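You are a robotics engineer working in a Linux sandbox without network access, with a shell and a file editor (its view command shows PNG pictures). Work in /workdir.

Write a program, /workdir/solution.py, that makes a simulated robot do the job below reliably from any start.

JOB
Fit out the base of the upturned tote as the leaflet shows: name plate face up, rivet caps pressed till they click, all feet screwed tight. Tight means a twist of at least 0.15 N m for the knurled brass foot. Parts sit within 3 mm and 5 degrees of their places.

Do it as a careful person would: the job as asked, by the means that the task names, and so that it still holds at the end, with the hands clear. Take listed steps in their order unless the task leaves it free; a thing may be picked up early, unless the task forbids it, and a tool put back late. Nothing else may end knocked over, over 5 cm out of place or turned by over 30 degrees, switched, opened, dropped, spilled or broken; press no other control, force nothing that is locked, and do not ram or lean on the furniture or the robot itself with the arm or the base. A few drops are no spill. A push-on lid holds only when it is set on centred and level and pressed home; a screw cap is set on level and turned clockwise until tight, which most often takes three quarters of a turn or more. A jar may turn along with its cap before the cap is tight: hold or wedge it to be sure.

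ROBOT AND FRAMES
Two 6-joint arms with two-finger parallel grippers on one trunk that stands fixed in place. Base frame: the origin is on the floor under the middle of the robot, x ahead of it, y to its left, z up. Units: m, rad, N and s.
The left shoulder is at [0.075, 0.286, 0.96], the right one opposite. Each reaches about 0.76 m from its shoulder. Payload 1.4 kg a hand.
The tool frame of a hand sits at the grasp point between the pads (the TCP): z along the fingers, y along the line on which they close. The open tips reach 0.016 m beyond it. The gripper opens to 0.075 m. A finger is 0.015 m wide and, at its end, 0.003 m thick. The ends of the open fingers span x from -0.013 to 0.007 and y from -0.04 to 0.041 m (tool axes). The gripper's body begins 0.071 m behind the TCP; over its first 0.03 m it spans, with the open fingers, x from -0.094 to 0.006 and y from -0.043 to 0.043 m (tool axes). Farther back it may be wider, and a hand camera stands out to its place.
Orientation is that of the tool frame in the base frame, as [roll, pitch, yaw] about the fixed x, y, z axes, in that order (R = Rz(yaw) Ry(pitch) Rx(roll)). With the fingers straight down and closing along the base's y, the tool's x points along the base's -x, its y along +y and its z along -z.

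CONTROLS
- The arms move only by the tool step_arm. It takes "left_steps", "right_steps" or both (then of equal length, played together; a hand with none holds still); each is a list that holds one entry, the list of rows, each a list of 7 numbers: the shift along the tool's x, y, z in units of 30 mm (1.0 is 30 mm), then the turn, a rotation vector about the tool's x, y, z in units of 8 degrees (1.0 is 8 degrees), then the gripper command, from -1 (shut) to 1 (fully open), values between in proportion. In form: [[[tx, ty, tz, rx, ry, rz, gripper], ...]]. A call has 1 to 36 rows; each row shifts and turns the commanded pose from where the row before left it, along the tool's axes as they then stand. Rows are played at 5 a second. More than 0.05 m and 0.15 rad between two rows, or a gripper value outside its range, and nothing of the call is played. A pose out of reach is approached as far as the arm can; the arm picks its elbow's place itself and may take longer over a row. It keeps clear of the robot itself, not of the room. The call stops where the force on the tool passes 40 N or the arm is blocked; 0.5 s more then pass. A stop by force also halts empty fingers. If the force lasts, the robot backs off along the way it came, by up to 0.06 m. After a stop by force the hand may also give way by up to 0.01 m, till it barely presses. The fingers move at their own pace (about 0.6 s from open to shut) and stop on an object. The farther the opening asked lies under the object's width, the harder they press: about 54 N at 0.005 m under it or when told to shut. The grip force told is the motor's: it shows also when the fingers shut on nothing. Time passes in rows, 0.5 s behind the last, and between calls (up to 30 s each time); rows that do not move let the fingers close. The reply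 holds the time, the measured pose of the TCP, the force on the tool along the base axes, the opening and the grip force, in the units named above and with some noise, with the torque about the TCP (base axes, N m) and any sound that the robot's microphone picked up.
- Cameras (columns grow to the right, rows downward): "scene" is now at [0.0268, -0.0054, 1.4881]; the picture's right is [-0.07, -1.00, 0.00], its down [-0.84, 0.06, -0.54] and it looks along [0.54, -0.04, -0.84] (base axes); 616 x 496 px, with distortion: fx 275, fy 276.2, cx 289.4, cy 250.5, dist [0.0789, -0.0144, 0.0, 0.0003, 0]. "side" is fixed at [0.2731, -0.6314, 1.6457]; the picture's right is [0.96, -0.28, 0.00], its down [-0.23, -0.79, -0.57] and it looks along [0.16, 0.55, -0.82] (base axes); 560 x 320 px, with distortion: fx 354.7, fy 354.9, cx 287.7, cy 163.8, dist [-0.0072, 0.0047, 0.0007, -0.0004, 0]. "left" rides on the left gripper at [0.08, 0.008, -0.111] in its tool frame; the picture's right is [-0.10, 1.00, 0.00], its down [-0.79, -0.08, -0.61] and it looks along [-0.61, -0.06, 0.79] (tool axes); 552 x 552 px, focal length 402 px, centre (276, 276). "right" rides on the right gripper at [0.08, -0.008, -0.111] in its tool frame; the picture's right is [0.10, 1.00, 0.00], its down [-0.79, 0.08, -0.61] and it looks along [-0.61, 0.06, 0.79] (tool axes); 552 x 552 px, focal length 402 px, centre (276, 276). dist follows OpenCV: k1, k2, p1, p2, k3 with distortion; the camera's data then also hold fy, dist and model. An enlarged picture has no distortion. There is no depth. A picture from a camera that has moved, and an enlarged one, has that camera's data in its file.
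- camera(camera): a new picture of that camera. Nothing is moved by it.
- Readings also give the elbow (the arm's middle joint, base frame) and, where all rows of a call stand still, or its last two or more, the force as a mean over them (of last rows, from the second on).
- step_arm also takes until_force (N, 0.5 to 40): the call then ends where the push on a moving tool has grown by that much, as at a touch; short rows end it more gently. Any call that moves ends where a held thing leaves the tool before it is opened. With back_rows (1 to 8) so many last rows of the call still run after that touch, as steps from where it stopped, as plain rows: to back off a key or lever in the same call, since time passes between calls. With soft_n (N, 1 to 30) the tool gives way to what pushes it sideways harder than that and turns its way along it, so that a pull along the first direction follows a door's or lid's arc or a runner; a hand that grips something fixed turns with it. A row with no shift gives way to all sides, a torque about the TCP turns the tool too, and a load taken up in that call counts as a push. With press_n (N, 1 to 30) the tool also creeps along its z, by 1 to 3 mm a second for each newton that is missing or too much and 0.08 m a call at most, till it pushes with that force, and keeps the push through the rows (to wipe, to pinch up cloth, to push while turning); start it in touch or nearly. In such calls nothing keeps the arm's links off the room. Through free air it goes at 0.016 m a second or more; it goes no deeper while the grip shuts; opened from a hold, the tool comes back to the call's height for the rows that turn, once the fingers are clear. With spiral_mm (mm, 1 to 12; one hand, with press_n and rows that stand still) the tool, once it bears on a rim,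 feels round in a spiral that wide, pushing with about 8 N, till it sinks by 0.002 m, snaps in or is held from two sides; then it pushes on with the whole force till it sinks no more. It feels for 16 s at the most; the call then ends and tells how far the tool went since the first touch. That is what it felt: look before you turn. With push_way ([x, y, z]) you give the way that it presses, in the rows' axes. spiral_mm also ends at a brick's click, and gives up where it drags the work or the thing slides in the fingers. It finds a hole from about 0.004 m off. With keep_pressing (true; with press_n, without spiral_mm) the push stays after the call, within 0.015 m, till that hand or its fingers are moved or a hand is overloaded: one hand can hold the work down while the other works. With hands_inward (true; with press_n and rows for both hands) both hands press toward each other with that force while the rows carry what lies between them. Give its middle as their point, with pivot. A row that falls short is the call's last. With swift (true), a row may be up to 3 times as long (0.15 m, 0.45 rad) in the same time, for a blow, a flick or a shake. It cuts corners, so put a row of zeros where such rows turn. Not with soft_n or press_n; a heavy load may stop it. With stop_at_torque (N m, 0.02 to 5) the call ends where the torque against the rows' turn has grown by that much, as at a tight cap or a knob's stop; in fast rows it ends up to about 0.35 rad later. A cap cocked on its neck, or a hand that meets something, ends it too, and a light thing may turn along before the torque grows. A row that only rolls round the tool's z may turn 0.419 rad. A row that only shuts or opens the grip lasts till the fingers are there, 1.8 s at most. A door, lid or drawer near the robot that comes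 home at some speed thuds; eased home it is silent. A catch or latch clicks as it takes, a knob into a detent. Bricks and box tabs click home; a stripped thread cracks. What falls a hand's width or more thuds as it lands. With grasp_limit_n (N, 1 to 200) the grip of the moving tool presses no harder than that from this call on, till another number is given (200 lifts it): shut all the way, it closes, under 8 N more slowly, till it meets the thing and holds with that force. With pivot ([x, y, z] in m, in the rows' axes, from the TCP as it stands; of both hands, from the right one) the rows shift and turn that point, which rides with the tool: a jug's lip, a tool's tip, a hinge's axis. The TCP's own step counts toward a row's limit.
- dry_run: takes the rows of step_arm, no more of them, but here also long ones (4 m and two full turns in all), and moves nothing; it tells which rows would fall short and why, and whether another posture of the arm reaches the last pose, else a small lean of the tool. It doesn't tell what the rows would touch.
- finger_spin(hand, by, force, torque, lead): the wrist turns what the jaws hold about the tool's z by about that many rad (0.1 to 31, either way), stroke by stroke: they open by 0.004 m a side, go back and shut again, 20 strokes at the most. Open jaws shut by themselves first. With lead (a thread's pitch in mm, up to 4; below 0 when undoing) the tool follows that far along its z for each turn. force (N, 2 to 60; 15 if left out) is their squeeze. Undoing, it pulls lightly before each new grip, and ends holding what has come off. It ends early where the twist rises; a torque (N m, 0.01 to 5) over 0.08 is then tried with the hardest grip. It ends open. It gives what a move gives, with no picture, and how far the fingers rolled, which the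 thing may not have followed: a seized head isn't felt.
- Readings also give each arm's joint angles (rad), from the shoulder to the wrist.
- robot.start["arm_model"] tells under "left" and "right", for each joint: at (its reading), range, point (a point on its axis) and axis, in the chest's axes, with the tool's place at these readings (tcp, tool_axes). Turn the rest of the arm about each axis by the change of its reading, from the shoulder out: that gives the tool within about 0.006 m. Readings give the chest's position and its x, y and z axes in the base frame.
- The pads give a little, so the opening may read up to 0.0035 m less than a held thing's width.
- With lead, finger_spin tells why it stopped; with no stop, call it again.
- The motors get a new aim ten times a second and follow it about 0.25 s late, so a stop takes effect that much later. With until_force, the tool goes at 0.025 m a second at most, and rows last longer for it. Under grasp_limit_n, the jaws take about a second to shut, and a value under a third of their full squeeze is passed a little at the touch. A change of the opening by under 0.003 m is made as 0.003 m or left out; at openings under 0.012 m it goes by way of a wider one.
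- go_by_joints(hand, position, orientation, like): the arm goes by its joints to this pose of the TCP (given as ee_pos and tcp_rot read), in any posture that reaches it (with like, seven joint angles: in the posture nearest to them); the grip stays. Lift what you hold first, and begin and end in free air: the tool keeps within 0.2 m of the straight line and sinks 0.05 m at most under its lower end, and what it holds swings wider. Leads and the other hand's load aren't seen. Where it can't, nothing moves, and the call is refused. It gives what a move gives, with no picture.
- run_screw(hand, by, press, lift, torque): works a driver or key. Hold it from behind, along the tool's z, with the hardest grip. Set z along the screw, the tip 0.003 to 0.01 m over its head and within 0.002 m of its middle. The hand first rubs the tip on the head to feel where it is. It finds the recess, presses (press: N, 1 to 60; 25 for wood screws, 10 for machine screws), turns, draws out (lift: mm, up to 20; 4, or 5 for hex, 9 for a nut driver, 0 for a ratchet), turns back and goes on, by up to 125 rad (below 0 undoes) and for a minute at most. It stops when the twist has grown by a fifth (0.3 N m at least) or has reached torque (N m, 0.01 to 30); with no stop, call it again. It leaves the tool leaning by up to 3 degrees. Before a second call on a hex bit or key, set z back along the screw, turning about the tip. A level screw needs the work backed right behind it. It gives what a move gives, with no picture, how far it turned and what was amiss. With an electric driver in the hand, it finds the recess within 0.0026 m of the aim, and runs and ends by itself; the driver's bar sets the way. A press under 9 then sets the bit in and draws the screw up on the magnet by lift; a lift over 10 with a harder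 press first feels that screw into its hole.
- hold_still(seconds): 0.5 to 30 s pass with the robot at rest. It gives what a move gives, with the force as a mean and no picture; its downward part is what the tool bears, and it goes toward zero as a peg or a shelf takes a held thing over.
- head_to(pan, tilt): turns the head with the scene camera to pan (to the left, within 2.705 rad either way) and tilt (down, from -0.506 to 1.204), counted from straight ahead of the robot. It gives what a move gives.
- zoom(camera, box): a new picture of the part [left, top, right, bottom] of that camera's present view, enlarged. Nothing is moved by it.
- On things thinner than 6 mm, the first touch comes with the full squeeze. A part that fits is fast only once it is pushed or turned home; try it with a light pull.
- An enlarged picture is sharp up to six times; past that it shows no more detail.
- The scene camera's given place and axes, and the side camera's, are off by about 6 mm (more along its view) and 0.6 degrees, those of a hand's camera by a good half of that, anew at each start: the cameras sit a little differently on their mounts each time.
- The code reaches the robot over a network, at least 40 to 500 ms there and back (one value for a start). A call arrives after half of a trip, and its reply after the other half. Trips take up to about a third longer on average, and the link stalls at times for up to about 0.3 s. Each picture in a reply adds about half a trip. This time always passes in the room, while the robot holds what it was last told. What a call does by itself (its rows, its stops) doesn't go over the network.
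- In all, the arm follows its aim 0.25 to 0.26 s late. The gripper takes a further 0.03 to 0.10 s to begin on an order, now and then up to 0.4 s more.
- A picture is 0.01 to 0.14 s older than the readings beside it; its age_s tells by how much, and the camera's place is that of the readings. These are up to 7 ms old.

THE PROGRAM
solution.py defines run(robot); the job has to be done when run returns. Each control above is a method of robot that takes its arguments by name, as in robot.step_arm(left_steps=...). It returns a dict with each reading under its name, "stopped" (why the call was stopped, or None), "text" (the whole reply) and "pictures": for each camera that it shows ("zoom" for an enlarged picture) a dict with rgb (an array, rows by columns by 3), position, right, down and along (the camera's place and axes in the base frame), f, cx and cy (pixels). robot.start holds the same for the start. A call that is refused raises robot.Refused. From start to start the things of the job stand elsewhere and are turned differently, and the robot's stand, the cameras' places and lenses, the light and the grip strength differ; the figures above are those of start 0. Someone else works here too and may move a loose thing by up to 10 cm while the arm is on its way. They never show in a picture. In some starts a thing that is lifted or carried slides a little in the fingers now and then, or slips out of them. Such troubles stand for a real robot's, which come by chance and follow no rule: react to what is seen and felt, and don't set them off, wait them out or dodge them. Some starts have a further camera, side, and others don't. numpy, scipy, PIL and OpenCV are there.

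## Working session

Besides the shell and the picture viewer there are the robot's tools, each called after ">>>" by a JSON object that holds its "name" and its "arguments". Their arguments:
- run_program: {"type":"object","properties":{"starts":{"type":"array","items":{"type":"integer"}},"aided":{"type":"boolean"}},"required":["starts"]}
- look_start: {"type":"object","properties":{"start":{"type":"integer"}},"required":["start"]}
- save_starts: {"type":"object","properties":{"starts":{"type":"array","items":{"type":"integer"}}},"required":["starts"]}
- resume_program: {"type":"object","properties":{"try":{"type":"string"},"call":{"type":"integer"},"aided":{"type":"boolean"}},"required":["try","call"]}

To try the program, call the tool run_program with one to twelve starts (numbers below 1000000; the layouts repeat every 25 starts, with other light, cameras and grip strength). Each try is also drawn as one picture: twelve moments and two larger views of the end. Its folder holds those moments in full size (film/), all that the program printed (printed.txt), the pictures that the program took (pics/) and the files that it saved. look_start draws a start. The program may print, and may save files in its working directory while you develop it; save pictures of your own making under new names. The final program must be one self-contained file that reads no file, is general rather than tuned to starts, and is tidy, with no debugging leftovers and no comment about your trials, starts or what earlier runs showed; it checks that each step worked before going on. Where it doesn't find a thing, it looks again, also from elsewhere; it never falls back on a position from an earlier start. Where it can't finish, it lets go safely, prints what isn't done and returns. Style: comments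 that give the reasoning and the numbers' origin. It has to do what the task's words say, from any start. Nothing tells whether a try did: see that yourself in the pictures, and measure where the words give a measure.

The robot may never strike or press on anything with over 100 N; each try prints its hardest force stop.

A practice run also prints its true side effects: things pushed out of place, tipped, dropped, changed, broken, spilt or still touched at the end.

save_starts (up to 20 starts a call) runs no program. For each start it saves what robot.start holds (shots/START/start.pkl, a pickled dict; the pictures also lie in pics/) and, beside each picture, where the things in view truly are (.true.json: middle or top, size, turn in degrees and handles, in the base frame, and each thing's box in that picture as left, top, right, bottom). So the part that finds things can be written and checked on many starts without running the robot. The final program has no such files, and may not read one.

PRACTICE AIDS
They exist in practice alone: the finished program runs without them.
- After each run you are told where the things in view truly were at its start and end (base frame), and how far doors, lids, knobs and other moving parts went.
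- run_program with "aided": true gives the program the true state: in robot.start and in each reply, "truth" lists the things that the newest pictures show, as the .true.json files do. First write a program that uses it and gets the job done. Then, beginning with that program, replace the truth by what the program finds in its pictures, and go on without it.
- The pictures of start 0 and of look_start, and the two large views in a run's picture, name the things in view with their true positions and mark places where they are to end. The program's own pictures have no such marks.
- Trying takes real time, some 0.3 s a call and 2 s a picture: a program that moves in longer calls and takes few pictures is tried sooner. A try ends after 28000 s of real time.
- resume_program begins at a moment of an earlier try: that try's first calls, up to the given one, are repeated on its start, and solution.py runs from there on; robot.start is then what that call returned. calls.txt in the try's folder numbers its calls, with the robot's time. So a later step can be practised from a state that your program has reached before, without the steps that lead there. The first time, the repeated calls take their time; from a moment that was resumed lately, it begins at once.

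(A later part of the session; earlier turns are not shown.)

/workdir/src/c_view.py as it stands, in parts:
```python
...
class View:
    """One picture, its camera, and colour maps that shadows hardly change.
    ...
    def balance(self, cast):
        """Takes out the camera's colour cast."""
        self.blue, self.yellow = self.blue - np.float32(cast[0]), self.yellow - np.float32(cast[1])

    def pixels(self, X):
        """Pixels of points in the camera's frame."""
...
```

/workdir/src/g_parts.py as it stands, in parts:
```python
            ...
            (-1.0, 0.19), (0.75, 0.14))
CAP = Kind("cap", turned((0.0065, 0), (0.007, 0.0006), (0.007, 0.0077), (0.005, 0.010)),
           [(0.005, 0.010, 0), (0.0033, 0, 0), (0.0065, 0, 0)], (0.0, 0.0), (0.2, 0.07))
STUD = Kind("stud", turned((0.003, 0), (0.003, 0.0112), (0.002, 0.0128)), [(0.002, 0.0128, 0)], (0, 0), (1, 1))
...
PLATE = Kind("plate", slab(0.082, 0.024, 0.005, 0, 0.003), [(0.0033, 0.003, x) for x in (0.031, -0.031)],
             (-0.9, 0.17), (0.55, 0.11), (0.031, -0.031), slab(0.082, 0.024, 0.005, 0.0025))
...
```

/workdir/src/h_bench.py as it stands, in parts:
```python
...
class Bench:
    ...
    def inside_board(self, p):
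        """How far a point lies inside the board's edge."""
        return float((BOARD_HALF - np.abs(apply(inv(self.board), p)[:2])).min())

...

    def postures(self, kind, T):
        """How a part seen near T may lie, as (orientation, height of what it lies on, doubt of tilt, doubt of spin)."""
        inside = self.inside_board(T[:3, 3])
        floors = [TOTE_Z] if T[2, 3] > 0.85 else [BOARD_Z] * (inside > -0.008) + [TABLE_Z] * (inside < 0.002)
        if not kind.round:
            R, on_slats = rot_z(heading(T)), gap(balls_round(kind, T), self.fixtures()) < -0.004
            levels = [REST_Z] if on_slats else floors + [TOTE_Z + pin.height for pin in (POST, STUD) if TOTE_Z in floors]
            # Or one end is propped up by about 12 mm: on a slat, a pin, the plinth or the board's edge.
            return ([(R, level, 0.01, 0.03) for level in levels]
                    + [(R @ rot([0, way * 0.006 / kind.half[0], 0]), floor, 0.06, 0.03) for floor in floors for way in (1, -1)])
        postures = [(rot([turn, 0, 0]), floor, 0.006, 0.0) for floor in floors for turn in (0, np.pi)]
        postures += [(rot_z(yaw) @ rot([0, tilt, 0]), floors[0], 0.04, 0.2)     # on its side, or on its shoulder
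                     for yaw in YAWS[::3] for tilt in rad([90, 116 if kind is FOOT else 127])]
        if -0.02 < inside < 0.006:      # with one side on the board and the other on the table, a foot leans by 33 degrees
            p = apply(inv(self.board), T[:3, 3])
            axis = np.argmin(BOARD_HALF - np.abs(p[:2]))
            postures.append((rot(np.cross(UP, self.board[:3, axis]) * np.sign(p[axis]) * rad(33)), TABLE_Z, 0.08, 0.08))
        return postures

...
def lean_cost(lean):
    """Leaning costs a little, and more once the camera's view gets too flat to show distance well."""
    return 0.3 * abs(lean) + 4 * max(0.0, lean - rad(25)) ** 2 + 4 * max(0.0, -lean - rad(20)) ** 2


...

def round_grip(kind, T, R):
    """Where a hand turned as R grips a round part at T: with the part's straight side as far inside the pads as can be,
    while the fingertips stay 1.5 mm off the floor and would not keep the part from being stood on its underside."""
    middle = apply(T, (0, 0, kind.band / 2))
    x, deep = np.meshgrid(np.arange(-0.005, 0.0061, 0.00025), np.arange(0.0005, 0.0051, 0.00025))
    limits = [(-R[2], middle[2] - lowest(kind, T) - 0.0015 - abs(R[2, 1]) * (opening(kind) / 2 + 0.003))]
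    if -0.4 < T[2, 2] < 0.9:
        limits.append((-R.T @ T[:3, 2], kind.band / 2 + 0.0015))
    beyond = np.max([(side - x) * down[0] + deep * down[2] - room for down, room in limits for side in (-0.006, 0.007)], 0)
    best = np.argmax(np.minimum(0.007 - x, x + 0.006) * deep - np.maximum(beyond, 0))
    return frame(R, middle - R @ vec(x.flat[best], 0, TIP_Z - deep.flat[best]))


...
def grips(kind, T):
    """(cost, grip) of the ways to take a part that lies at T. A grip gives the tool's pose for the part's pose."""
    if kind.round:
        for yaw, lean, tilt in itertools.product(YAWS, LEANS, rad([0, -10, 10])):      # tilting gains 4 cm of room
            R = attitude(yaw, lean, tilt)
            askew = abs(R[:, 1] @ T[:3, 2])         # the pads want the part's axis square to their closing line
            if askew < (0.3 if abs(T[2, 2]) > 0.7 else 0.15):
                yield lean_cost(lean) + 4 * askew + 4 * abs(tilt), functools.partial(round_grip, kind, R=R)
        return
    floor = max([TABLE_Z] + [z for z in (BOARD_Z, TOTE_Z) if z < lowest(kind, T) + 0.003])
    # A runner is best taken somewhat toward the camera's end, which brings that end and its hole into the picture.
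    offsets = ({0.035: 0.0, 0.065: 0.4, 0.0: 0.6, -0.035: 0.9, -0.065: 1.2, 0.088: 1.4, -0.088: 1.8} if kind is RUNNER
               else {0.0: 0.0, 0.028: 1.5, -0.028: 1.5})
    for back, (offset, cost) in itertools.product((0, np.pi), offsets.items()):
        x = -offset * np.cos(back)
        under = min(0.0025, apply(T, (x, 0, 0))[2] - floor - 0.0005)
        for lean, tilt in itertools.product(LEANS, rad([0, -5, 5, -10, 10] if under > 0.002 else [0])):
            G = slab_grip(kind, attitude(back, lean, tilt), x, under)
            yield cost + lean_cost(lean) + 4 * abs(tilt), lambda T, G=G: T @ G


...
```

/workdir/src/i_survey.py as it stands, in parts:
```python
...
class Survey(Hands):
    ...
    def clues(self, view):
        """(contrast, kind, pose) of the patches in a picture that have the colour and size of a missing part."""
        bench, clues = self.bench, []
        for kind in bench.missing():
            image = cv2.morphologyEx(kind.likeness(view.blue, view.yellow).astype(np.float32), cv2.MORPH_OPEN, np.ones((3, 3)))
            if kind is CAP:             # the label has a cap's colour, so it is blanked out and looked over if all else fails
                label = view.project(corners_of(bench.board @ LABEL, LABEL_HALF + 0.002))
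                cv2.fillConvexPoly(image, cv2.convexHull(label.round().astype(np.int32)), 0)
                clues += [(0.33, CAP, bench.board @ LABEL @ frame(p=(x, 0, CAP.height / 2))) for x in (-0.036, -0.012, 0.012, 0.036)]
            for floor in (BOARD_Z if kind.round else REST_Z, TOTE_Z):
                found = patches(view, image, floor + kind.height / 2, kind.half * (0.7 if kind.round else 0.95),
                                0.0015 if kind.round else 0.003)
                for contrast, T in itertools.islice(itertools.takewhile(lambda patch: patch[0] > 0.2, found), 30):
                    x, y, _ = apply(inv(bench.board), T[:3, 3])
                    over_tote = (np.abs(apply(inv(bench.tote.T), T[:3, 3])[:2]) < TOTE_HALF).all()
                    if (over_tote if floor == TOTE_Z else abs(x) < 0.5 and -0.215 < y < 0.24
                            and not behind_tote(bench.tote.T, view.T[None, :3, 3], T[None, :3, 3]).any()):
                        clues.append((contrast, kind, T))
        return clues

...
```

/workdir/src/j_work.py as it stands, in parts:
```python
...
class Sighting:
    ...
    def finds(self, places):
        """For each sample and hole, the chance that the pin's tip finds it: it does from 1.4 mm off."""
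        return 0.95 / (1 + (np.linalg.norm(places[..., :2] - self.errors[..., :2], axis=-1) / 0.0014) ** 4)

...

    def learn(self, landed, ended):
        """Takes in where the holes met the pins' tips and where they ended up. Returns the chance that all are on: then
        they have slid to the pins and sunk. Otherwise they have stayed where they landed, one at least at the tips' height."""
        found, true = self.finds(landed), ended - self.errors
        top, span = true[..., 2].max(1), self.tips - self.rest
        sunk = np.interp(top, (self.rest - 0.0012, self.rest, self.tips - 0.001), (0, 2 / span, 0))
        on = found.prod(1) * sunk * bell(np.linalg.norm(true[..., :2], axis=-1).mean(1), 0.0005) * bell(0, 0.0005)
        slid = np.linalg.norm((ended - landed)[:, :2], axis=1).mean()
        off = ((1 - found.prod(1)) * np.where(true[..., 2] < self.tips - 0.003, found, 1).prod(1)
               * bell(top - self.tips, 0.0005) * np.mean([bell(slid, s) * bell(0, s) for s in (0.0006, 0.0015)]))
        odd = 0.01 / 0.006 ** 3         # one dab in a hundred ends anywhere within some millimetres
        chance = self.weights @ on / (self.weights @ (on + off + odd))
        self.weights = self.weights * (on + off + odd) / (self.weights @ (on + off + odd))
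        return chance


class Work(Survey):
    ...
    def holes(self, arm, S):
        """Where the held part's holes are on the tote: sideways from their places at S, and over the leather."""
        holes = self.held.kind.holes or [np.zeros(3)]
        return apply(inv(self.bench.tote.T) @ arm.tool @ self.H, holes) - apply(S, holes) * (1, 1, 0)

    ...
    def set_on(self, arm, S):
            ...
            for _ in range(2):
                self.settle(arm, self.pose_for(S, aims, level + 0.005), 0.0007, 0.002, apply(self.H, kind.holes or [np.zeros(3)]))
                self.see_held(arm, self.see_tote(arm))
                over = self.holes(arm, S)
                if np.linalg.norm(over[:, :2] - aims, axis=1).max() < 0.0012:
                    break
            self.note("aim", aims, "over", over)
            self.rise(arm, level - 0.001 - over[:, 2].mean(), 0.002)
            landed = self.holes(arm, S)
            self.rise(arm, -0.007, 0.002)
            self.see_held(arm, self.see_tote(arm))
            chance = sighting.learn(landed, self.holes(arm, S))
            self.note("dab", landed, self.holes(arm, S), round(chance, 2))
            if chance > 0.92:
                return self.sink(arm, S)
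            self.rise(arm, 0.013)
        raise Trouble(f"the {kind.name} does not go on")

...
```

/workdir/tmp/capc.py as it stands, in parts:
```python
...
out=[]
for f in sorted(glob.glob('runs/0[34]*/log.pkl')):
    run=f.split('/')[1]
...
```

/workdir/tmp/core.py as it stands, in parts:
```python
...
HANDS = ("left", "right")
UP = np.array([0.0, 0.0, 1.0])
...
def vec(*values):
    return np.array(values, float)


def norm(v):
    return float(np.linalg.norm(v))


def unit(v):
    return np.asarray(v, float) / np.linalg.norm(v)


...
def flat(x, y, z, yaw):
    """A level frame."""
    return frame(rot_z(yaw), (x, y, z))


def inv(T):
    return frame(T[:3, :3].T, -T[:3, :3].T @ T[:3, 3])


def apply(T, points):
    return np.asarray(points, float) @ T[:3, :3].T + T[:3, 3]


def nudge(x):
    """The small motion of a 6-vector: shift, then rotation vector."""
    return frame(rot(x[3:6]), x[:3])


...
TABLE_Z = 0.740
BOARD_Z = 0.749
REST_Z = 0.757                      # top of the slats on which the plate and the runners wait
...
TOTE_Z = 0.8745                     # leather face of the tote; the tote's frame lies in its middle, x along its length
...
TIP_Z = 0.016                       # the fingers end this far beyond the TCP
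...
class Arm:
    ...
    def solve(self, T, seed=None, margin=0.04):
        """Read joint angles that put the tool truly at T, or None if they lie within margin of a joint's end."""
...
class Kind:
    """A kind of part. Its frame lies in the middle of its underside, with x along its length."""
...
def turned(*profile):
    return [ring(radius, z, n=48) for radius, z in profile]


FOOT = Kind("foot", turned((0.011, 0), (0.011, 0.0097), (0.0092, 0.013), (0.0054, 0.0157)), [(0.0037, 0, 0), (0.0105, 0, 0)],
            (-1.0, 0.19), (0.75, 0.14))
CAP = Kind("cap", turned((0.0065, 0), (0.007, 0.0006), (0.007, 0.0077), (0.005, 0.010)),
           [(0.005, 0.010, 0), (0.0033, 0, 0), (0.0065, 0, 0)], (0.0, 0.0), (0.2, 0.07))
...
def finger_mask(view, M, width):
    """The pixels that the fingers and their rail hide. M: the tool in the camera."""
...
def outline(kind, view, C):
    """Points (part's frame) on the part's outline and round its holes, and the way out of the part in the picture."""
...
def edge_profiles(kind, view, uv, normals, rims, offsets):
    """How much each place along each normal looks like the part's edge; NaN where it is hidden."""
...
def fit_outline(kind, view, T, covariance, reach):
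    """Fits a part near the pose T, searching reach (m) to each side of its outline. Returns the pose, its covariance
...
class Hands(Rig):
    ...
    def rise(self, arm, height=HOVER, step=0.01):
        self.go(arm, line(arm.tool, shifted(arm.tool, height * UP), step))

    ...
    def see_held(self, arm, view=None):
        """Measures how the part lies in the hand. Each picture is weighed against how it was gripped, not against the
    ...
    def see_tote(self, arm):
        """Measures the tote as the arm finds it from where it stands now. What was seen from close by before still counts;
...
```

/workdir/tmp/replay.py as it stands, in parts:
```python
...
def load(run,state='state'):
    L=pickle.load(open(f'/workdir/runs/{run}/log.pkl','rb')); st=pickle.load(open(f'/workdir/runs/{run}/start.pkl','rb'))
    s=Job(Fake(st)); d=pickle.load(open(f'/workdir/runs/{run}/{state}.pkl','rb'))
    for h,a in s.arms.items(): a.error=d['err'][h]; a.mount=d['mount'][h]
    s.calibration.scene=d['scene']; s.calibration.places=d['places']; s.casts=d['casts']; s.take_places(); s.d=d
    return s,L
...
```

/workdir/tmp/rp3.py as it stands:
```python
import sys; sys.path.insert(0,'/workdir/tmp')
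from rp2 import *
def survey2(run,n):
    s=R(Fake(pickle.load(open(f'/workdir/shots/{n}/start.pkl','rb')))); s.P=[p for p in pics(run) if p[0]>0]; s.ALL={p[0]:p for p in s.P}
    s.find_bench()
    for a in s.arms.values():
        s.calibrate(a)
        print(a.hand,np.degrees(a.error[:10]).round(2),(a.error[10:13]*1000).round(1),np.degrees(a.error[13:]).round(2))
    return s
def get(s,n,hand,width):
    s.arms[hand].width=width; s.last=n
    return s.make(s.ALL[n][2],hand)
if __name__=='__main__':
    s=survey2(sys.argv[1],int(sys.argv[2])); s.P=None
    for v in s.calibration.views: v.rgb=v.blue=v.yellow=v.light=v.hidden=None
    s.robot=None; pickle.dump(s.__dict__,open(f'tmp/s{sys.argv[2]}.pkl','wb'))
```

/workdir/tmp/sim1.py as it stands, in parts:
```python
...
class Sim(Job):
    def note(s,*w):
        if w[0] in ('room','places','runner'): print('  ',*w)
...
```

```bash
cd /workdir && cat > tmp/capd.py <<'E'
import sys,glob; sys.path.insert(0,'/workdir/tmp')
from replay import *
from rp5 import draw
D=pickle.load(open('tmp/onpin.pkl','rb'))
def mk(l):
    v=View(l['pic']); v.balance(l['cast']); v.T=l['T']; v.hidden=finger_mask(v,l['M'],l['width']); return v
def free(kind,z,T,sight,tilt=0.05):
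    R=T[:3,:3].T; cov=np.zeros((6,6)); cov[:3,:3]=R@(0.001**2*np.eye(3)+0.02**2*np.outer(sight,sight))@R.T; cov[3:,3:]=np.eye(3)*tilt**2
    X=T
    for _ in range(3): X,c,sh=fit_outline(kind,z,X,cov,0.0015)
    return X,np.sqrt((R@sight)@c[:3,:3]@(R@sight)),sh
def errs(kind,show=False):
    E=[]
    for d in D:
        if d['kind']!=kind.name: continue
        l=d['l']; z=d.setdefault('z',None) or mk(l); d['z']=z
        T=l['T']@l['M']@l['H']; sight=unit(T[:3,3]-z.T[:3,3]); X,sd,sh=free(kind,z,T,sight)
        pin=apply(l['tote'],d['pin']); h=norm(sight[:2]); fw=sight*(1,1,0)/h
        e=(X[:3,3]-pin)@fw/h; e0=(T[:3,3]-pin)@fw/h
        E.append((e*1000,e0*1000,sh,sd*1000))
        if show: print(d['run'],l['n'],l['cam'],f'elev {np.degrees(np.arccos(h)):.0f} size-only {e*1000:.1f} +-{sd*1000:.1f} share {sh:.2f} program {e0*1000:.1f} over {(T[2,3]-pin[2])*1000:.1f} side {np.cross(fw,X[:3,3]-pin)[2]*1000:.1f}')
    return np.array(E)
if __name__=='__main__':
    E=errs(CAP,True); print('cap',np.median(E,0),E.std(0))
    E=errs(FOOT); print('foot',np.median(E,0),E.std(0),np.sort(E[:,0]).round(1))
E
python3 tmp/capd.py
```

```text
030_start7 232 right elev 55 size-only -4.0 +-0.9 share 0.97 program -0.6 over 5.2 side 0.2
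030_start7 340 right elev 67 size-only -2.5 +-0.8 share 0.94 program -1.3 over 7.0 side 0.5
033_start6 269 right elev 56 size-only -2.6 +-0.8 share 1.00 program -0.5 over 6.1 side 0.1
033_start6 327 right elev 56 size-only -4.6 +-0.8 share 0.95 program -1.9 over 5.5 side -0.2
033_start7 405 right elev 44 size-only 9.2 +-1.1 share 0.92 program 6.0 over 10.5 side -1.8
033_start7 458 right elev 56 size-only -3.7 +-0.9 share 0.97 program 0.2 over 5.5 side 0.2
033_start7 568 right elev 65 size-only -2.5 +-0.8 share 0.90 program -0.6 over 6.1 side 0.5
036_start6 309 right elev 55 size-only -3.9 +-0.8 share 0.98 program 0.5 over 4.6 side 0.4
036_start6 362 right elev 56 size-only -3.3 +-0.8 share 0.98 program -1.0 over 5.3 side -0.2
036_start7 398 right elev 56 size-only -5.3 +-0.9 share 1.00 program -1.2 over 5.5 side -0.4
036_start7 461 right elev 57 size-only -3.9 +-0.9 share 1.00 program -0.5 over 5.5 side 0.1
039_start10 302 right elev 57 size-only -4.9 +-0.8 share 0.97 program -1.5 over 4.7 side 0.6
039_start10 494 right elev 56 size-only -4.7 +-0.8 share 0.97 program -1.9 over 5.1 side -0.3
039_start4 274 right elev 56 size-only -5.2 +-0.9 share 1.00 program 0.3 over 6.1 side 0.6
039_start4 357 right elev 27 size-only -7.1 +-1.1 share 1.00 program -3.5 over 5.6 side 0.2
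042_start0 201 right elev 35 size-only -5.2 +-0.8 share 1.00 program -2.4 over 6.6 side 0.1
042_start0 253 right elev 58 size-only -1.8 +-0.9 share 0.98 program -1.6 over 6.6 side -0.1
042_start9 249 right elev 57 size-only -3.8 +-0.8 share 0.97 program -2.1 over 5.9 side 0.5
042_start9 890 right elev 57 size-only -5.5 +-0.9 share 0.98 program -1.6 over 4.1 side -0.0
044_start0 304 right elev 35 size-only -5.2 +-0.9 share 1.00 program -2.1 over 6.6 side -0.1
044_start0 345 right elev 58 size-only -2.1 +-0.9 share 1.00 program -1.6 over 6.5 side -0.1
044_start3 308 right elev 71 size-only -5.3 +-0.9 share 1.00 program -3.0 over 7.3 side -0.7
044_start3 403 right elev 56 size-only -5.4 +-0.9 share 1.00 program -3.9 over 6.9 side 0.2
045_start2 304 right elev 72 size-only -4.5 +-0.8 share 1.00 program -3.2 over 7.6 side -0.7
045_start2 389 right elev 29 size-only -6.8 +-1.0 share 1.00 program -2.5 over 5.8 side -0.0
045_start3 417 right elev 70 size-only -5.0 +-0.9 share 1.00 program -3.5 over 7.7 side -0.4
045_start3 476 right elev 57 size-only -5.2 +-1.0 share 1.00 program -4.6 over 7.9 side 0.1
046_start1 262 right elev 56 size-only -4.3 +-0.8 share 1.00 program -3.3 over 6.2 side 0.6
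046_start1 469 left elev 13 size-only 3.6 +-1.3 share 0.83 program 4.1 over 3.3 side 1.7
046_start1 559 right elev 56 size-only -4.3 +-0.8 share 1.00 program -2.9 over 5.6 side -0.1
047_start3 287 right elev 68 size-only -4.8 +-0.8 share 1.00 program -2.2 over 8.2 side -0.5
047_start5 153 right elev 57 size-only -3.2 +-0.8 share 0.98 program -2.5 over 7.0 side 0.1
047_start5 207 right elev 57 size-only -3.8 +-0.8 share 0.98 program -2.6 over 6.8 side 0.6
048_start3 419 right elev 71 size-only -5.5 +-0.9 share 1.00 program -3.4 over 7.9 side -0.8
048_start3 478 right elev 56 size-only -5.3 +-0.9 share 1.00 program -4.2 over 7.0 side 0.1
048_start8 377 right elev 81 size-only -8.7 +-1.0 share 1.00 program -1.6 over 4.7 side 0.4
049_start3 507 right elev 72 size-only -4.9 +-0.8 share 1.00 program -2.6 over 7.3 side -0.4
049_start3 633 right elev 67 size-only -5.8 +-0.8 share 1.00 program -5.8 over 8.1 side 0.1
049_start8 287 right elev 72 size-only -7.2 +-0.9 share 1.00 program -6.0 over 7.6 side -0.0
049_start8 328 right elev 64 size-only -2.6 +-0.8 share 0.90 program -1.9 over 6.8 side -0.1
cap [-4.657 -2.045  1.     0.855] [2.859 2.165 0.035 0.105]
foot [-0.77  -0.945  1.     0.899] [1.91  1.272 0.04  0.205] [-4.4 -3.7 -3.2 -3.1 -3.  -3.  -3.  -3.  -2.8 -2.7 -2.7 -2.6 -2.5 -2.3 -2.2 -2.2 -2.1 -2.  -2.  -1.5 -1.4 -1.2 -1.  -0.8 -0.8 -0.6 -0.5 -0.1 -0.   0.3  0.4  0.4  0.6  0.7  0.8  0.9  1.   1.1  1.2
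  1.4  1.7  1.7  1.7  1.8  1.9  2.   2.   2.3  2.4]
```

```bash
cd /workdir && cat > tmp/cape.py <<'E'
import sys,glob; sys.path.insert(0,'/workdir/tmp')
from capd import *
# loose caps: the look just before each grip
import os
if not os.path.exists('tmp/loosecaps.pkl'):
    out=[]
    for f in sorted(glob.glob('runs/0[34]*/log.pkl')):
        L=pickle.load(open(f,'rb'))
        for l,nx in zip(L,L[1:]):
            if l['cam'] in HANDS and l['box'] is not None and l.get('H') is None and nx.get('H') is not None and 'cast' in l and nx['width']<0.016 and nx['width']>0.009:
                out.append(dict(run=f.split('/')[1],l={k:v for k,v in l.items() if k!='truth'},H=nx['H']))
    pickle.dump(out,open('tmp/loosecaps.pkl','wb'))
LC=pickle.load(open('tmp/loosecaps.pkl','rb'))
def cap(r,band,rt,h,ch=0.0006,rb=None):
    rb=r-0.0005 if rb is None else rb
    return Kind("cap", turned((rb,0),(r,ch),(r,band),(rt,h)),[(rt,h,0),(0.0033,0,0),(rb,0,0)],(0,0),(0.2,0.07))
def edges(kind,z,X):
    C=inv(z.T)@X; p,n,rims=outline(kind,z,C); uv=z.pixels(apply(C,p)); sc=z.f/C[2,3]; off=np.linspace(-1,1,41)*0.0005*sc
    pr=edge_profiles(kind,z,uv,n,rims,off); ok=np.isfinite(pr).all(1); pr=np.nan_to_num(pr); ok&=pr.max(1)>0.04
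    crest=np.where(np.abs(off-off[pr.argmax(1),None])<max(1.5,z.f/600),pr,0)**2
    return p[ok],(crest@off/(crest.sum(1)+1e-12))[ok]/sc*1000,rims[ok]
if __name__=='__main__':
  for name,K in (('old',CAP),)+tuple((a,cap(*[float(x)/1000 for x in a.split(',')])) for a in sys.argv[1:]):
    acc={}; fl=[]
    for d in LC:
        l=d['l']; z=d.get('z') or mk(l); d['z']=z; T=l['T']@l['M']@d['H']
        if T[2,2]<0.97: continue
        sight=unit(T[:3,3]-z.T[:3,3]); X,sd,sh=free(K,z,T,sight)
        if sh<0.95: continue
        floor=min((BOARD_Z,TABLE_Z),key=lambda f:abs(f-T[2,3])); fl.append((floor-X[2,3])/-sight[2]*1000)
        p,o,rims=edges(K,z,X); zz=p[:,2]/K.height; 
        for key,m in (('bottom',~rims&(zz<0.08)),('side',~rims&(zz>0.1)&(p[:,2]<K.band-1e-4)),('band',~rims&(abs(p[:,2]-K.band)<1e-4)),('cone',~rims&(p[:,2]>K.band+2e-4)&(zz<0.98)),('top out',~rims&(zz>0.99)),('top rim',rims&(zz>0.99))):
            if m.sum()>1: acc.setdefault(key,[]).append(np.median(o[m]))
    print(name,len(fl),'floor err',np.median(fl).round(2),np.std(fl).round(2),{k:(len(v),round(float(np.median(v)),3)) for k,v in acc.items()})
    E=errs(K); el=np.array([np.degrees(np.arcsin(-unit((d['l']['T']@d['l']['M']@d['l']['H'])[:3,3]-d['l']['T'][:3,3])[2])) for d in D if d['kind']=='cap']); good=(E[:,0]<3.5+np.median(E[:,0])+3)&(el>20)
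    print('    on pin: flat',np.median(E[good&(el<45),0]).round(2),'mid',np.median(E[good&(el>45)&(el<60),0]).round(2),'steep',np.median(E[good&(el>60),0]).round(2),'sd',E[good,0].std().round(2),flush=True)
E
timeout 570 python3 tmp/cape.py 7.2,7.95,5.15,10.3 7.2,8,5.15,10.5 7.1,8,5.2,10.5
```

```text
old 44 floor err -4.03 1.82 {'bottom': (44, -0.005), 'side': (44, -0.038), 'band': (44, -0.023), 'top rim': (44, -0.017), 'cone': (5, -0.132), 'top out': (5, 0.033)}
    on pin: flat -6.04 mid -4.17 steep -4.94 sd 1.45
7.2,7.95,5.15,10.3 45 floor err 0.64 1.82 {'bottom': (45, -0.007), 'side': (45, -0.033), 'band': (45, -0.023), 'top rim': (45, -0.016), 'cone': (5, -0.121), 'top out': (5, 0.034)}
    on pin: flat -1.56 mid 0.31 steep -0.23 sd 1.46
7.2,8,5.15,10.5 45 floor err 1.07 1.75 {'bottom': (45, -0.006), 'side': (45, -0.021), 'band': (45, -0.01), 'top rim': (45, -0.01), 'cone': (5, -0.065), 'top out': (5, 0.025)}
    on pin: flat 0.32 mid 0.97 steep 0.05 sd 1.4
7.1,8,5.2,10.5 45 floor err 0.05 1.85 {'bottom': (45, 0.024), 'side': (45, 0.026), 'band': (45, 0.023), 'top rim': (45, 0.033), 'cone': (10, -0.045), 'top out': (15, 0.007)}
    on pin: flat -0.44 mid -0.05 steep -0.64 sd 1.55
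```

```bash
cd /workdir && (timeout 500 python3 tmp/cape.py 7.15,8,5.15,10.5 7.15,8,5.2,10.5 7.15,8.1,5.15,10.5 7.15,8.2,5.1,10.5 > tmp/c1.txt 2>&1 &); cat > tmp/foote.py <<'E'
import sys,glob,os; sys.path.insert(0,'/workdir/tmp')
from cape import *
out=[]
for f in sorted(glob.glob('runs/0[34]*/log.pkl')):
    L=pickle.load(open(f,'rb'))
    for l,nx in zip(L,L[1:]):
        if l['cam'] in HANDS and l['box'] is not None and l.get('H') is None and nx.get('H') is not None and 'cast' in l and 0.017<nx['width']<0.0225:
            out.append(dict(run=f.split('/')[1],l={k:v for k,v in l.items() if k!='truth'},H=nx['H']))
K=FOOT; acc={}; fl=[]
for d in out:
    l=d['l']; z=mk(l); T=l['T']@l['M']@d['H']
    if T[2,2]<0.97: continue
    sight=unit(T[:3,3]-z.T[:3,3]); X,sd,sh=free(K,z,T,sight)
    if sh<0.95: continue
    floor=min((BOARD_Z,TABLE_Z),key=lambda f:abs(f-T[2,3])); fl.append(((floor-X[2,3])/-sight[2]*1000,np.degrees(np.arcsin(-sight[2]))))
    p,o,rims=edges(K,z,X)
    for zz in (0,0.0097,0.013,0.0157):
        m=~rims&(abs(p[:,2]-zz)<0.0003)
        if m.sum()>1: acc.setdefault(zz,[]).append(np.median(o[m]))
fl=np.array(fl); print(len(fl),'floor err',np.median(fl[:,0]).round(2),fl[:,0].std().round(2),[np.median(fl[(fl[:,1]>a)&(fl[:,1]<b),0]).round(1) for a,b in ((0,45),(45,60),(60,90))],{k:(len(v),round(float(np.median(v)),3)) for k,v in acc.items()})
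E=errs(FOOT); el=np.array([np.degrees(np.arcsin(-unit((d['l']['T']@d['l']['M']@d['l']['H'])[:3,3]-d['l']['T'][:3,3])[2])) for d in D if d['kind']=='foot'])
for a,b in ((0,35),(35,45),(45,60),(60,90)): m=(el>a)&(el<=b); print(a,b,m.sum(),np.median(E[m,:2],0).round(1),E[m,:2].std(0).round(1))
E
timeout 550 python3 tmp/foote.py; sleep 5; cat tmp/c1.txt
```

```text
52 floor err -2.9 3.81 [np.float64(0.2), np.float64(-5.1), np.float64(-2.8)] {0: (52, -0.003), 0.0097: (48, -0.088), 0.013: (43, 0.04), 0.0157: (19, -0.153)}
0 35 18 [ 1.6 -0.2] [0.8 1.1]
35 45 4 [ 0.1 -0.2] [0.5 1.2]
45 60 17 [-2.3 -1.4] [0.9 0.9]
60 90 10 [-2.4 -1.1] [1.3 1.3]
old 44 floor err -4.03 1.82 {'bottom': (44, -0.005), 'side': (44, -0.038), 'band': (44, -0.023), 'top rim': (44, -0.017), 'cone': (5, -0.132), 'top out': (5, 0.033)}
    on pin: flat -6.04 mid -4.17 steep -4.94 sd 1.45
7.15,8,5.15,10.5 45 floor err 0.37 1.77 {'bottom': (45, 0.006), 'side': (45, -0.004), 'band': (45, -0.0), 'top rim': (45, 0.006), 'cone': (5, -0.071), 'top out': (5, 0.024)}
    on pin: flat -0.04 mid 0.41 steep -0.5 sd 1.4
7.15,8,5.2,10.5 46 floor err 0.7 1.82 {'bottom': (46, 0.018), 'side': (46, 0.008), 'band': (46, 0.011), 'top rim': (46, 0.025), 'top out': (10, 0.023), 'cone': (5, -0.08)}
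    on pin: flat -0.04 mid 0.54 steep -0.1 sd 1.42
```

```bash
cd /workdir && cat tmp/c1.txt | tail -4; cat > tmp/footf.py <<'E'
import sys,glob,os; sys.path.insert(0,'/workdir/tmp')
from cape import *
from scipy.optimize import least_squares
from scipy.sparse import lil_matrix
if not os.path.exists('tmp/loosefeet.pkl'):
    out=[]
    for f in sorted(glob.glob('runs/0[34]*/log.pkl')):
        L=pickle.load(open(f,'rb'))
        for l,nx in zip(L,L[1:]):
            if l['cam'] in HANDS and l['box'] is not None and l.get('H') is None and nx.get('H') is not None and 'cast' in l and 0.017<nx['width']<0.0225:
                out.append(dict(run=f.split('/')[1],l={k:v for k,v in l.items() if k!='truth'},H=nx['H']))
    pickle.dump(out,open('tmp/loosefeet.pkl','wb'))
LF=pickle.load(open('tmp/loosefeet.pkl','rb'))
def foot(pr): return Kind("foot",turned(*pr),[(0.0037,0,0),(0.0105,0,0)],(-1.0,0.19),(0.75,0.14))
def report(K):
    fl=[]
    for d in LF:
        l=d['l']; z=d.get('z') or mk(l); d['z']=z; T=l['T']@l['M']@d['H']
        if T[2,2]<0.97: continue
        sight=unit(T[:3,3]-z.T[:3,3]); X,sd,sh=free(K,z,T,sight)
        if sh<0.95: continue
        floor=min((BOARD_Z,TABLE_Z),key=lambda f:abs(f-T[2,3])); fl.append(((floor-X[2,3])/-sight[2]*1000,np.degrees(np.arcsin(-sight[2]))))
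    fl=np.array(fl); print(len(fl),'floor',[(int(m.sum()),np.median(fl[m,0]).round(1).item(),fl[m,0].std().round(1).item()) for a,b in ((0,45),(45,60),(60,90)) for m in [(fl[:,1]>a)&(fl[:,1]<b)]])
    E=errs(K); el=np.array([np.degrees(np.arcsin(-unit((d['l']['T']@d['l']['M']@d['l']['H'])[:3,3]-d['l']['T'][:3,3])[2])) for d in D if d['kind']=='foot'])
    print('   pin',[(np.median(E[m,0]).round(1).item(),E[m,0].std().round(1).item()) for a,b in ((0,35),(35,45),(45,60),(60,90)) for m in [(el>a)&(el<=b)]],flush=True)
def profile(x): return [(x[0]-x[1],0),(x[0],0.001),(x[0],x[2]),(0.0102,x[3]),(0.0085,x[4]),(0.006,x[5]),(0.003,x[6])]
if __name__=='__main__':
  K=FOOT; x=np.array([.011,.0001,.0097,.0112,.0135,.0153,.0162]); report(K)
  for it in range(2):
    obs=[]
    for d in LF+[d for d in D if d['kind']=='foot']:
        l=d['l']; z=d.get('z') or mk(l); d['z']=z; T=l['T']@l['M']@(d['H'] if 'H' in d else l['H'])
        if T[2,2]<0.97: continue
        sight=unit(T[:3,3]-z.T[:3,3]); X,sd,sh=free(K,z,T,sight)
        if sh<0.95: continue
        C=inv(z.T)@X; p,n,rims=outline(K,z,C); uv=z.pixels(apply(C,p)); sc=z.f/C[2,3]; off=np.linspace(-1,1,41)*0.0006*sc
        pr=edge_profiles(K,z,uv,n,rims,off); ok=np.isfinite(pr).all(1); pr=np.nan_to_num(pr); ok&=(pr.max(1)>0.04)&~rims
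        crest=np.where(np.abs(off-off[pr.argmax(1),None])<max(1.5,z.f/600),pr,0)**2
        e=((uv*n).sum(1)+crest@off/(crest.sum(1)+1e-12))[ok]
        fw=unit(sight*(1,1,0))
        con=(fw,fw@apply(l['tote'],d['pin']),0.0005) if 'pin' in d else (UP,min((BOARD_Z,TABLE_Z),key=lambda f:abs(f-T[2,3])),0.002)
        obs.append((z,X,n[ok],e,sc,con))
    def one(o,u,pts):
        z,X,n,e,sc,con=o; Y=X@nudge(np.r_[u,0]); r=(e-(z.pixels(apply(inv(z.T)@Y,pts))@n.T).max(0))/sc/0.0002
        return np.r_[r,(con[0]@Y[:3,3]-con[1])/con[2],u[3:]/0.03]
    U=np.zeros((len(obs),5))
    for k in range(4):
        A=np.zeros((7,7)); g=np.zeros(7); P=[np.vstack(turned(*profile(x+1e-5*d))) for d in np.vstack([np.zeros(7),np.eye(7)])]; back=[]; tot=[]
        for o,u in zip(obs,U):
            r=one(o,u,P[0]); w=1/np.sqrt(1+r**2*2); tot.append(np.abs(r[:-3]).mean()*0.2)
            Ju=np.array([one(o,u+1e-5*d,P[0])-r for d in np.eye(5)]).T/1e-5*w[:,None]; Jx=np.array([one(o,u,p)-r for p in P[1:]]).T/1e-5*w[:,None]; r=r*w
            S=np.linalg.solve(Ju.T@Ju,Ju.T); Jr=Jx-Ju@S@Jx; A+=Jr.T@Jr; g+=Jr.T@r; back.append((S@r,S@Jx))
        dx=-np.linalg.solve(A+np.eye(7)/0.0003**2,g); x=x+dx
        U-=np.array([a+b@dx for a,b in back])
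    print((x*1000).round(2),'mean miss',np.mean(tot).round(3)); K=foot(profile(x)); report(K)
E
timeout 570 python3 tmp/footf.py
```

```text
7.15,8.1,5.15,10.5 45 floor err 0.56 1.75 {'bottom': (45, -0.001), 'side': (45, 0.008), 'band': (45, -0.006), 'top rim': (45, -0.001), 'cone': (5, -0.097), 'top out': (5, 0.026)}
    on pin: flat -0.04 mid 0.59 steep -0.44 sd 1.41
7.15,8.2,5.1,10.5 44 floor err 0.34 1.72 {'bottom': (44, -0.027), 'side': (44, -0.005), 'band': (44, -0.035), 'top rim': (44, -0.037), 'cone': (5, -0.141), 'top out': (5, 0.023)}
    on pin: flat -0.11 mid 0.51 steep -0.8 sd 1.45
52 floor [(19, 0.2, 4.3), (20, -5.1, 2.0), (13, -2.8, 3.6)]
   pin [(1.6, 0.8), (0.1, 0.5), (-2.3, 0.9), (-2.4, 1.3)]
[11.12  0.04  8.94 11.18 13.93 15.33 16.34] mean miss 0.085
58 floor [(25, 0.2, 4.1), (20, -4.5, 2.1), (13, -2.4, 3.7)]
   pin [(2.3, 1.0), (0.9, 0.6), (-1.7, 0.9), (-2.1, 1.2)]
[11.08  0.14  9.05 11.08 14.   15.29 16.33] mean miss 0.081
59 floor [(26, -0.4, 4.1), (20, -5.0, 2.1), (13, -3.1, 3.6)]
   pin [(1.2, 0.9), (-0.1, 0.4), (-2.6, 0.9), (-3.2, 1.2)]
```

```bash
cd /workdir && rm -rf src_bak9 && cp -r src src_bak9 && python3 - <<'E'
def sub(p,old,new):
    s=open(p).read(); assert s.count(old)==1,(p,old,s.count(old)); open(p,'w').write(s.replace(old,new))
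sub('src/g_parts.py','''CAP = Kind("cap", turned((0.0065, 0), (0.007, 0.0006), (0.007, 0.0077), (0.005, 0.010)),
           [(0.005, 0.010, 0), (0.0033, 0, 0), (0.0065, 0, 0)], (0.0, 0.0), (0.2, 0.07))''',
'''CAP = Kind("cap", turned((0.00665, 0), (0.00715, 0.0006), (0.00715, 0.008), (0.00515, 0.0105)),
           [(0.00515, 0.0105, 0), (0.0034, 0, 0), (0.00665, 0, 0)], (0.0, 0.0), (0.2, 0.07))''')
# dab
sub('src/j_work.py','''    def learn(self, landed, ended):
        """Takes in where the holes met the pins' tips and where they ended up. Returns the chance that all are on: then
        they have slid to the pins and sunk. Otherwise they have stayed where they landed, one at least at the tips' height."""
        found, true = self.finds(landed), ended - self.errors
        top, span = true[..., 2].max(1), self.tips - self.rest
''','''    def learn(self, landed, ended, tipped):
        """Takes in where the holes met the pins' tips and where they ended up. Returns the chance that all are on: then
        they have slid to the pins and sunk. Otherwise they have stayed where they landed, one at least at the tips' height.
        A round part may also have tipped in the pads, by that level change of its axis: away from where the pin met it."""
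        found, true = self.finds(landed), ended - self.errors
        self.weights = self.weights * (1 + 0.9 * np.tanh((landed - self.errors)[:, 0, :2] @ tipped / 0.0002))
        top, span = (true[..., 2] + true[..., :2] @ tipped).max(1), self.tips - self.rest
''')
sub('src/j_work.py','''            landed = self.holes(arm, S)
            self.rise(arm, -0.007, 0.002)
            self.see_held(arm, self.see_tote(arm))
            chance = sighting.learn(landed, self.holes(arm, S))
            self.note("dab", landed, self.holes(arm, S), round(chance, 2))
''','''            landed, axis = self.holes(arm, S), self.H[:3, 2]
            self.rise(arm, -0.007, 0.002)
            self.see_held(arm, self.see_tote(arm))
            tipped = (inv(self.bench.tote.T) @ arm.tool)[:2, :3] @ (self.H[:3, 2] - axis) * kind.round
            chance = sighting.learn(landed, self.holes(arm, S), tipped)
            self.note("dab", landed, self.holes(arm, S), round(chance, 2), tipped / 10)
''')
# parts on fitted slabs
sub('src/h_bench.py','''    def postures(self, kind, T):
        """How a part seen near T may lie, as (orientation, height of what it lies on, doubt of tilt, doubt of spin)."""
        inside = self.inside_board(T[:3, 3])
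        floors = [TOTE_Z] if T[2, 3] > 0.85 else [BOARD_Z] * (inside > -0.008) + [TABLE_Z] * (inside < 0.002)
''','''    def floors(self, p):
        """The heights of what a part seen near the point p may lie on, the likeliest first."""
        if p[2] < 0.85:
            return [BOARD_Z] * (self.inside_board(p) > -0.008) + [TABLE_Z] * (self.inside_board(p) < 0.002)
        slabs = [(TOTE_Z + kind.height, (kind.half - np.abs(apply(inv(self.tote.T @ at), p)[:2])).min())
                 for kind, at in self.fitted if not kind.round]
        return [top for top, inside in slabs if inside > -0.004] + [TOTE_Z] * all(inside < 0.002 for _, inside in slabs)

    def postures(self, kind, T):
        """How a part seen near T may lie, as (orientation, height of what it lies on, doubt of tilt, doubt of spin)."""
        inside, floors = self.inside_board(T[:3, 3]), self.floors(T[:3, 3])
''')
sub('src/i_survey.py','''            for floor in (BOARD_Z if kind.round else REST_Z, TOTE_Z):
''','''            for floor in (BOARD_Z if kind.round else REST_Z, TOTE_Z + PLATE.height):
''')
sub('src/i_survey.py','over_tote if floor == TOTE_Z else','over_tote if floor > TOTE_Z else')
# shallow grips
sub('src/h_bench.py','''def round_grip(kind, T, R):
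    """Where a hand turned as R grips a round part at T: with the part's straight side as far inside the pads as can be,
    while the fingertips stay 1.5 mm off the floor and would not keep the part from being stood on its underside."""''',
'''def round_grip(kind, T, R, higher=0.0):
    """Where a hand turned as R grips a round part at T: with the part's straight side as far inside the pads as can be,
    while the fingertips stay 1.5 mm off the floor and would not keep the part from being stood on its underside. Beside
    the edge of the board or of a slab it may have to grip higher."""''')
sub('src/h_bench.py','''middle - R @ vec(x.flat[best], 0, TIP_Z - deep.flat[best]))''','''middle - R @ vec(x.flat[best], 0, TIP_Z - deep.flat[best]) + higher * UP)''')
sub('src/h_bench.py','''                yield lean_cost(lean) + 4 * askew + 4 * abs(tilt), functools.partial(round_grip, kind, R=R)
''','''                for higher, cost in ((0.0, 0.0), (0.002, 0.8)):
                    yield cost + lean_cost(lean) + 4 * askew + 4 * abs(tilt), functools.partial(round_grip, kind, R=R, higher=higher)
''')
E
python3 tools/build.py dev/common.py dev/t16.py; time python3 tmp/sim1.py 18 2>&1 | cut -c1-260
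```

```text
layout 18
   runner [ 0.479 -0.059] -3 [0.47, 0.95]
   places [7.3, 11.3, 11.7, 11.9, 10.0, 11.6, 8.5, 7.5, 9.3, 7.5] [0.0, 0.1, 0.0, 2.51, 0.5]
   places [7.3, 11.6, 11.6, 12.4, 9.7, 10.9, 9.0, 7.4, 9.0, 6.8] [0.0, 0.1, 0.05, 1.36, 0.0]
   room [-0.042 -0.042] 15
   put at [ 0.353 -0.331]
   runner [ 0.453 -0.085] 12 [0.59, 0.95]
   places [100.3, 5.2, 5.7, 4.8, 4.8, 5.6, 3.5, 4.0, 5.1, 3.2] [0.0, 0.1, 0.0, 0.0, 0.0]
   room [0.016 0.016] 0
   room time 183
   plate 2s r [ 0.46 -0.28] tilt 0 grip 0.4 lean 5 seat 0.5
   cap 4s r [0.41 0.05] tilt 0 grip 0.0 lean -10 seat 0.1
   cap 0s r [ 0.44 -0.34] tilt 0 grip 0.0 lean -0 seat 0.0
   runner 3s l [0.39 0.22] tilt 0 grip 0.0 lean 30 seat 0.4
   runner 9s l [0.46 0.22] tilt 0 grip 0.0 lean 40 seat 1.5
   foot 21s r [ 0.28 -0.2 ] tilt 0 grip 0.0 lean 30 seat 0.2 | stroke 1.7 lean 35 by 80
   foot 15s r [ 0.35 -0.33] tilt 0 grip 0.0 lean 25 seat 0.2 | stroke 1.5 lean 35 by 100
   foot 9s l [0.32 0.24] tilt 0 grip 0.0 lean -5 seat 0.1 | stroke 1.0 lean 0 by 150
   foot 26s l [0.54 0.11] tilt 35 grip 0.0 lean 55 DOWN 2.2 | r [0.29 0.06] tilt 0 grip 0.0 lean 0 seat 0.0 | stroke 1.0 lean 0 by 150
real	4m34.069s
user	4m12.278s
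sys	0m0.325s
```

```bash
cd /workdir && wc -l src/*.py && grep -n "def make_room" -A90 src/k_job.py | head -220
```

```text
    86 src/a_geom.py
    29 src/b_dims.py
   238 src/c_view.py
   237 src/d_arm.py
    69 src/e_rig.py
   110 src/f_move.py
   203 src/g_parts.py
   371 src/h_bench.py
   213 src/i_hands.py
   261 src/i_survey.py
   316 src/j_work.py
   293 src/k_job.py
  2426 total
143:    def make_room(self):
144-        """Brings the tote into easy reach. If it would still hem a part in, it first goes farther till that is got out.
145-        A closer look may show a part to be harder to take than it seemed; then all is planned once more."""
146-        self.home = self.bench.tote.T if self.home is None else self.home
147-        for _ in range(2):
148-            goal, hardest = self.place_for_tote(self.home)
149-            if hardest > HARD:
150-                farther, then = self.place_for_tote(goal, 0.06, to_stay=False)
151-                if then < hardest - 0.5:
152-                    self.move_tote(farther)
153-                    goal, _ = self.place_for_tote(self.home)
154-            if self.move_tote(goal) < HARD:
155-                break
156-        self.roomy = True
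157-
158-    def choose(self, kind, seat):
159-        """The arm, the loose part and the grip that serve a seat best."""
160-        plans = [self.plan(part, seat) for part in self.bench.loose if part.kind is kind]
161-        ways = [(*plan.taking(plan.part.T, plan.seating), plan.part) for plan in plans]
162-        if all(way[0] > Plan.DETOUR + 1 for way in ways):
163-            ways += [(*plan.taking(plan.part.T, plan.going_on), plan.part) for plan in plans]
164-        _, way, part = min(ways, key=lambda way: way[0], default=(np.inf, None, None))
165-        if way is None:                 # they may have been misjudged, so they are forgotten and looked for again
166-            self.bench.loose = [part for part in self.bench.loose if part.kind is not kind]
167-            raise Trouble(f"no {kind.name} is within reach")
168-        self.note("choose", kind.name, part.T[:3, 3], way[0].hand, round(_, 2), round(np.degrees(lean_in_hand(inv(way[1](part.T)) @ part.T))))
169-        return way[0], part, way[1]
170-
171-    def bring(self, kind, seat):
172-        """Gets a part onto the pins of a seat."""
173-        for _ in range(12):
174-            if not self.held:
175-                self.pick(*self.choose(kind, seat))
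176-                continue
177-            arm = self.working
178-            _, (to_seat, S) = self.plan(self.held, seat).going_on(arm, self.H)
179-            self.note("going on", round(_, 2), to_seat, round(np.degrees(lean_in_hand(self.H))))
180-            if S is None:
181-                raise Trouble(f"the {kind.name} cannot be brought on as it is held")
182-            if not to_seat:
183-                self.put_down(arm, S)
184-                continue
185-            self.set_on(arm, S)
186-            self.release(arm)
187-            self.bench.fitted.append((kind, seat))
188-            self.bench.unfinished = True
189-            return self.rise(arm)
190-        raise Trouble(f"no {kind.name} gets to its seat")
191-
192-    def finish(self, kind, seat):
193-        """Checks that a part is on the pins of its seat, and presses or screws it home."""
194-        bench = self.bench
195-        for presses in range(4):
196-            at = self.see_seated(self.working, kind, seat)
197-            if at is None:
198-                raise Trouble(f"the {kind.name} is not on its pins")
199-            # A cap stands 2 mm proud before it snaps. One that has borne the full force twice may have done so unheard.
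200-            if kind is not CAP or self.snapped or presses >= 2 and at[2, 3] < seat[2, 3] + 0.001:
201-                break
202-            self.press(shifted(seat, 0.0015 * UP))
203-        else:
204-            raise Trouble("the cap does not snap")
205-        if kind is FOOT:
206-            self.screw(bench.fitted[-1][1])
207-            bench.fitted[-1] = kind, frame(p=(*seat[:2, 3], RUNNER.height))
208-        bench.unfinished = False
209-
210-    def get_clear(self):
211-        """Leaves the working hand empty and over the work."""
212-        arm = self.working
213-        self.ease_off(arm)
214-        if not self.held or not self.gripping(arm, self.held.kind):
215-            self.held = None
216-            self.jaws(arm, min(JAW_OPEN, arm.width + 2 * CLEAR * (arm.squeeze > 5)))
217-        q = raised(arm, arm.q, arm.tool[2, 3] + HOVER)      # this also works at the very end of the arm's reach
218-        if gap(arm_hull(arm, arm.q, arm.width), self.obstacles(arm)) < 0.015 and q is not None:
219-            self.follow(arm, [arm.q + (q - arm.q) * share for share in np.linspace(0, 1, 4)])
220-        if self.held:
221-            self.lay_off()
222-
223-    def check_tote(self):
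224-        """If someone has moved the tote, that is where it belongs from now on."""
225-        before = self.bench.tote.T
226-        self.find_tote()
227-        if self.home is not None and not self.swung and norm((self.bench.tote.T - before)[:2, 3]) > 0.025:
228-            self.home = self.bench.tote.T @ inv(flat(*before[:2, 3], TOTE_Z, heading(before))) @ self.home
229-            self.roomy = False
230-        self.swung = False
231-
232-    def check_seat(self, kind, seat):
233-        """Looks whether a part sits on the pins of a seat, as it may after a slip."""
```

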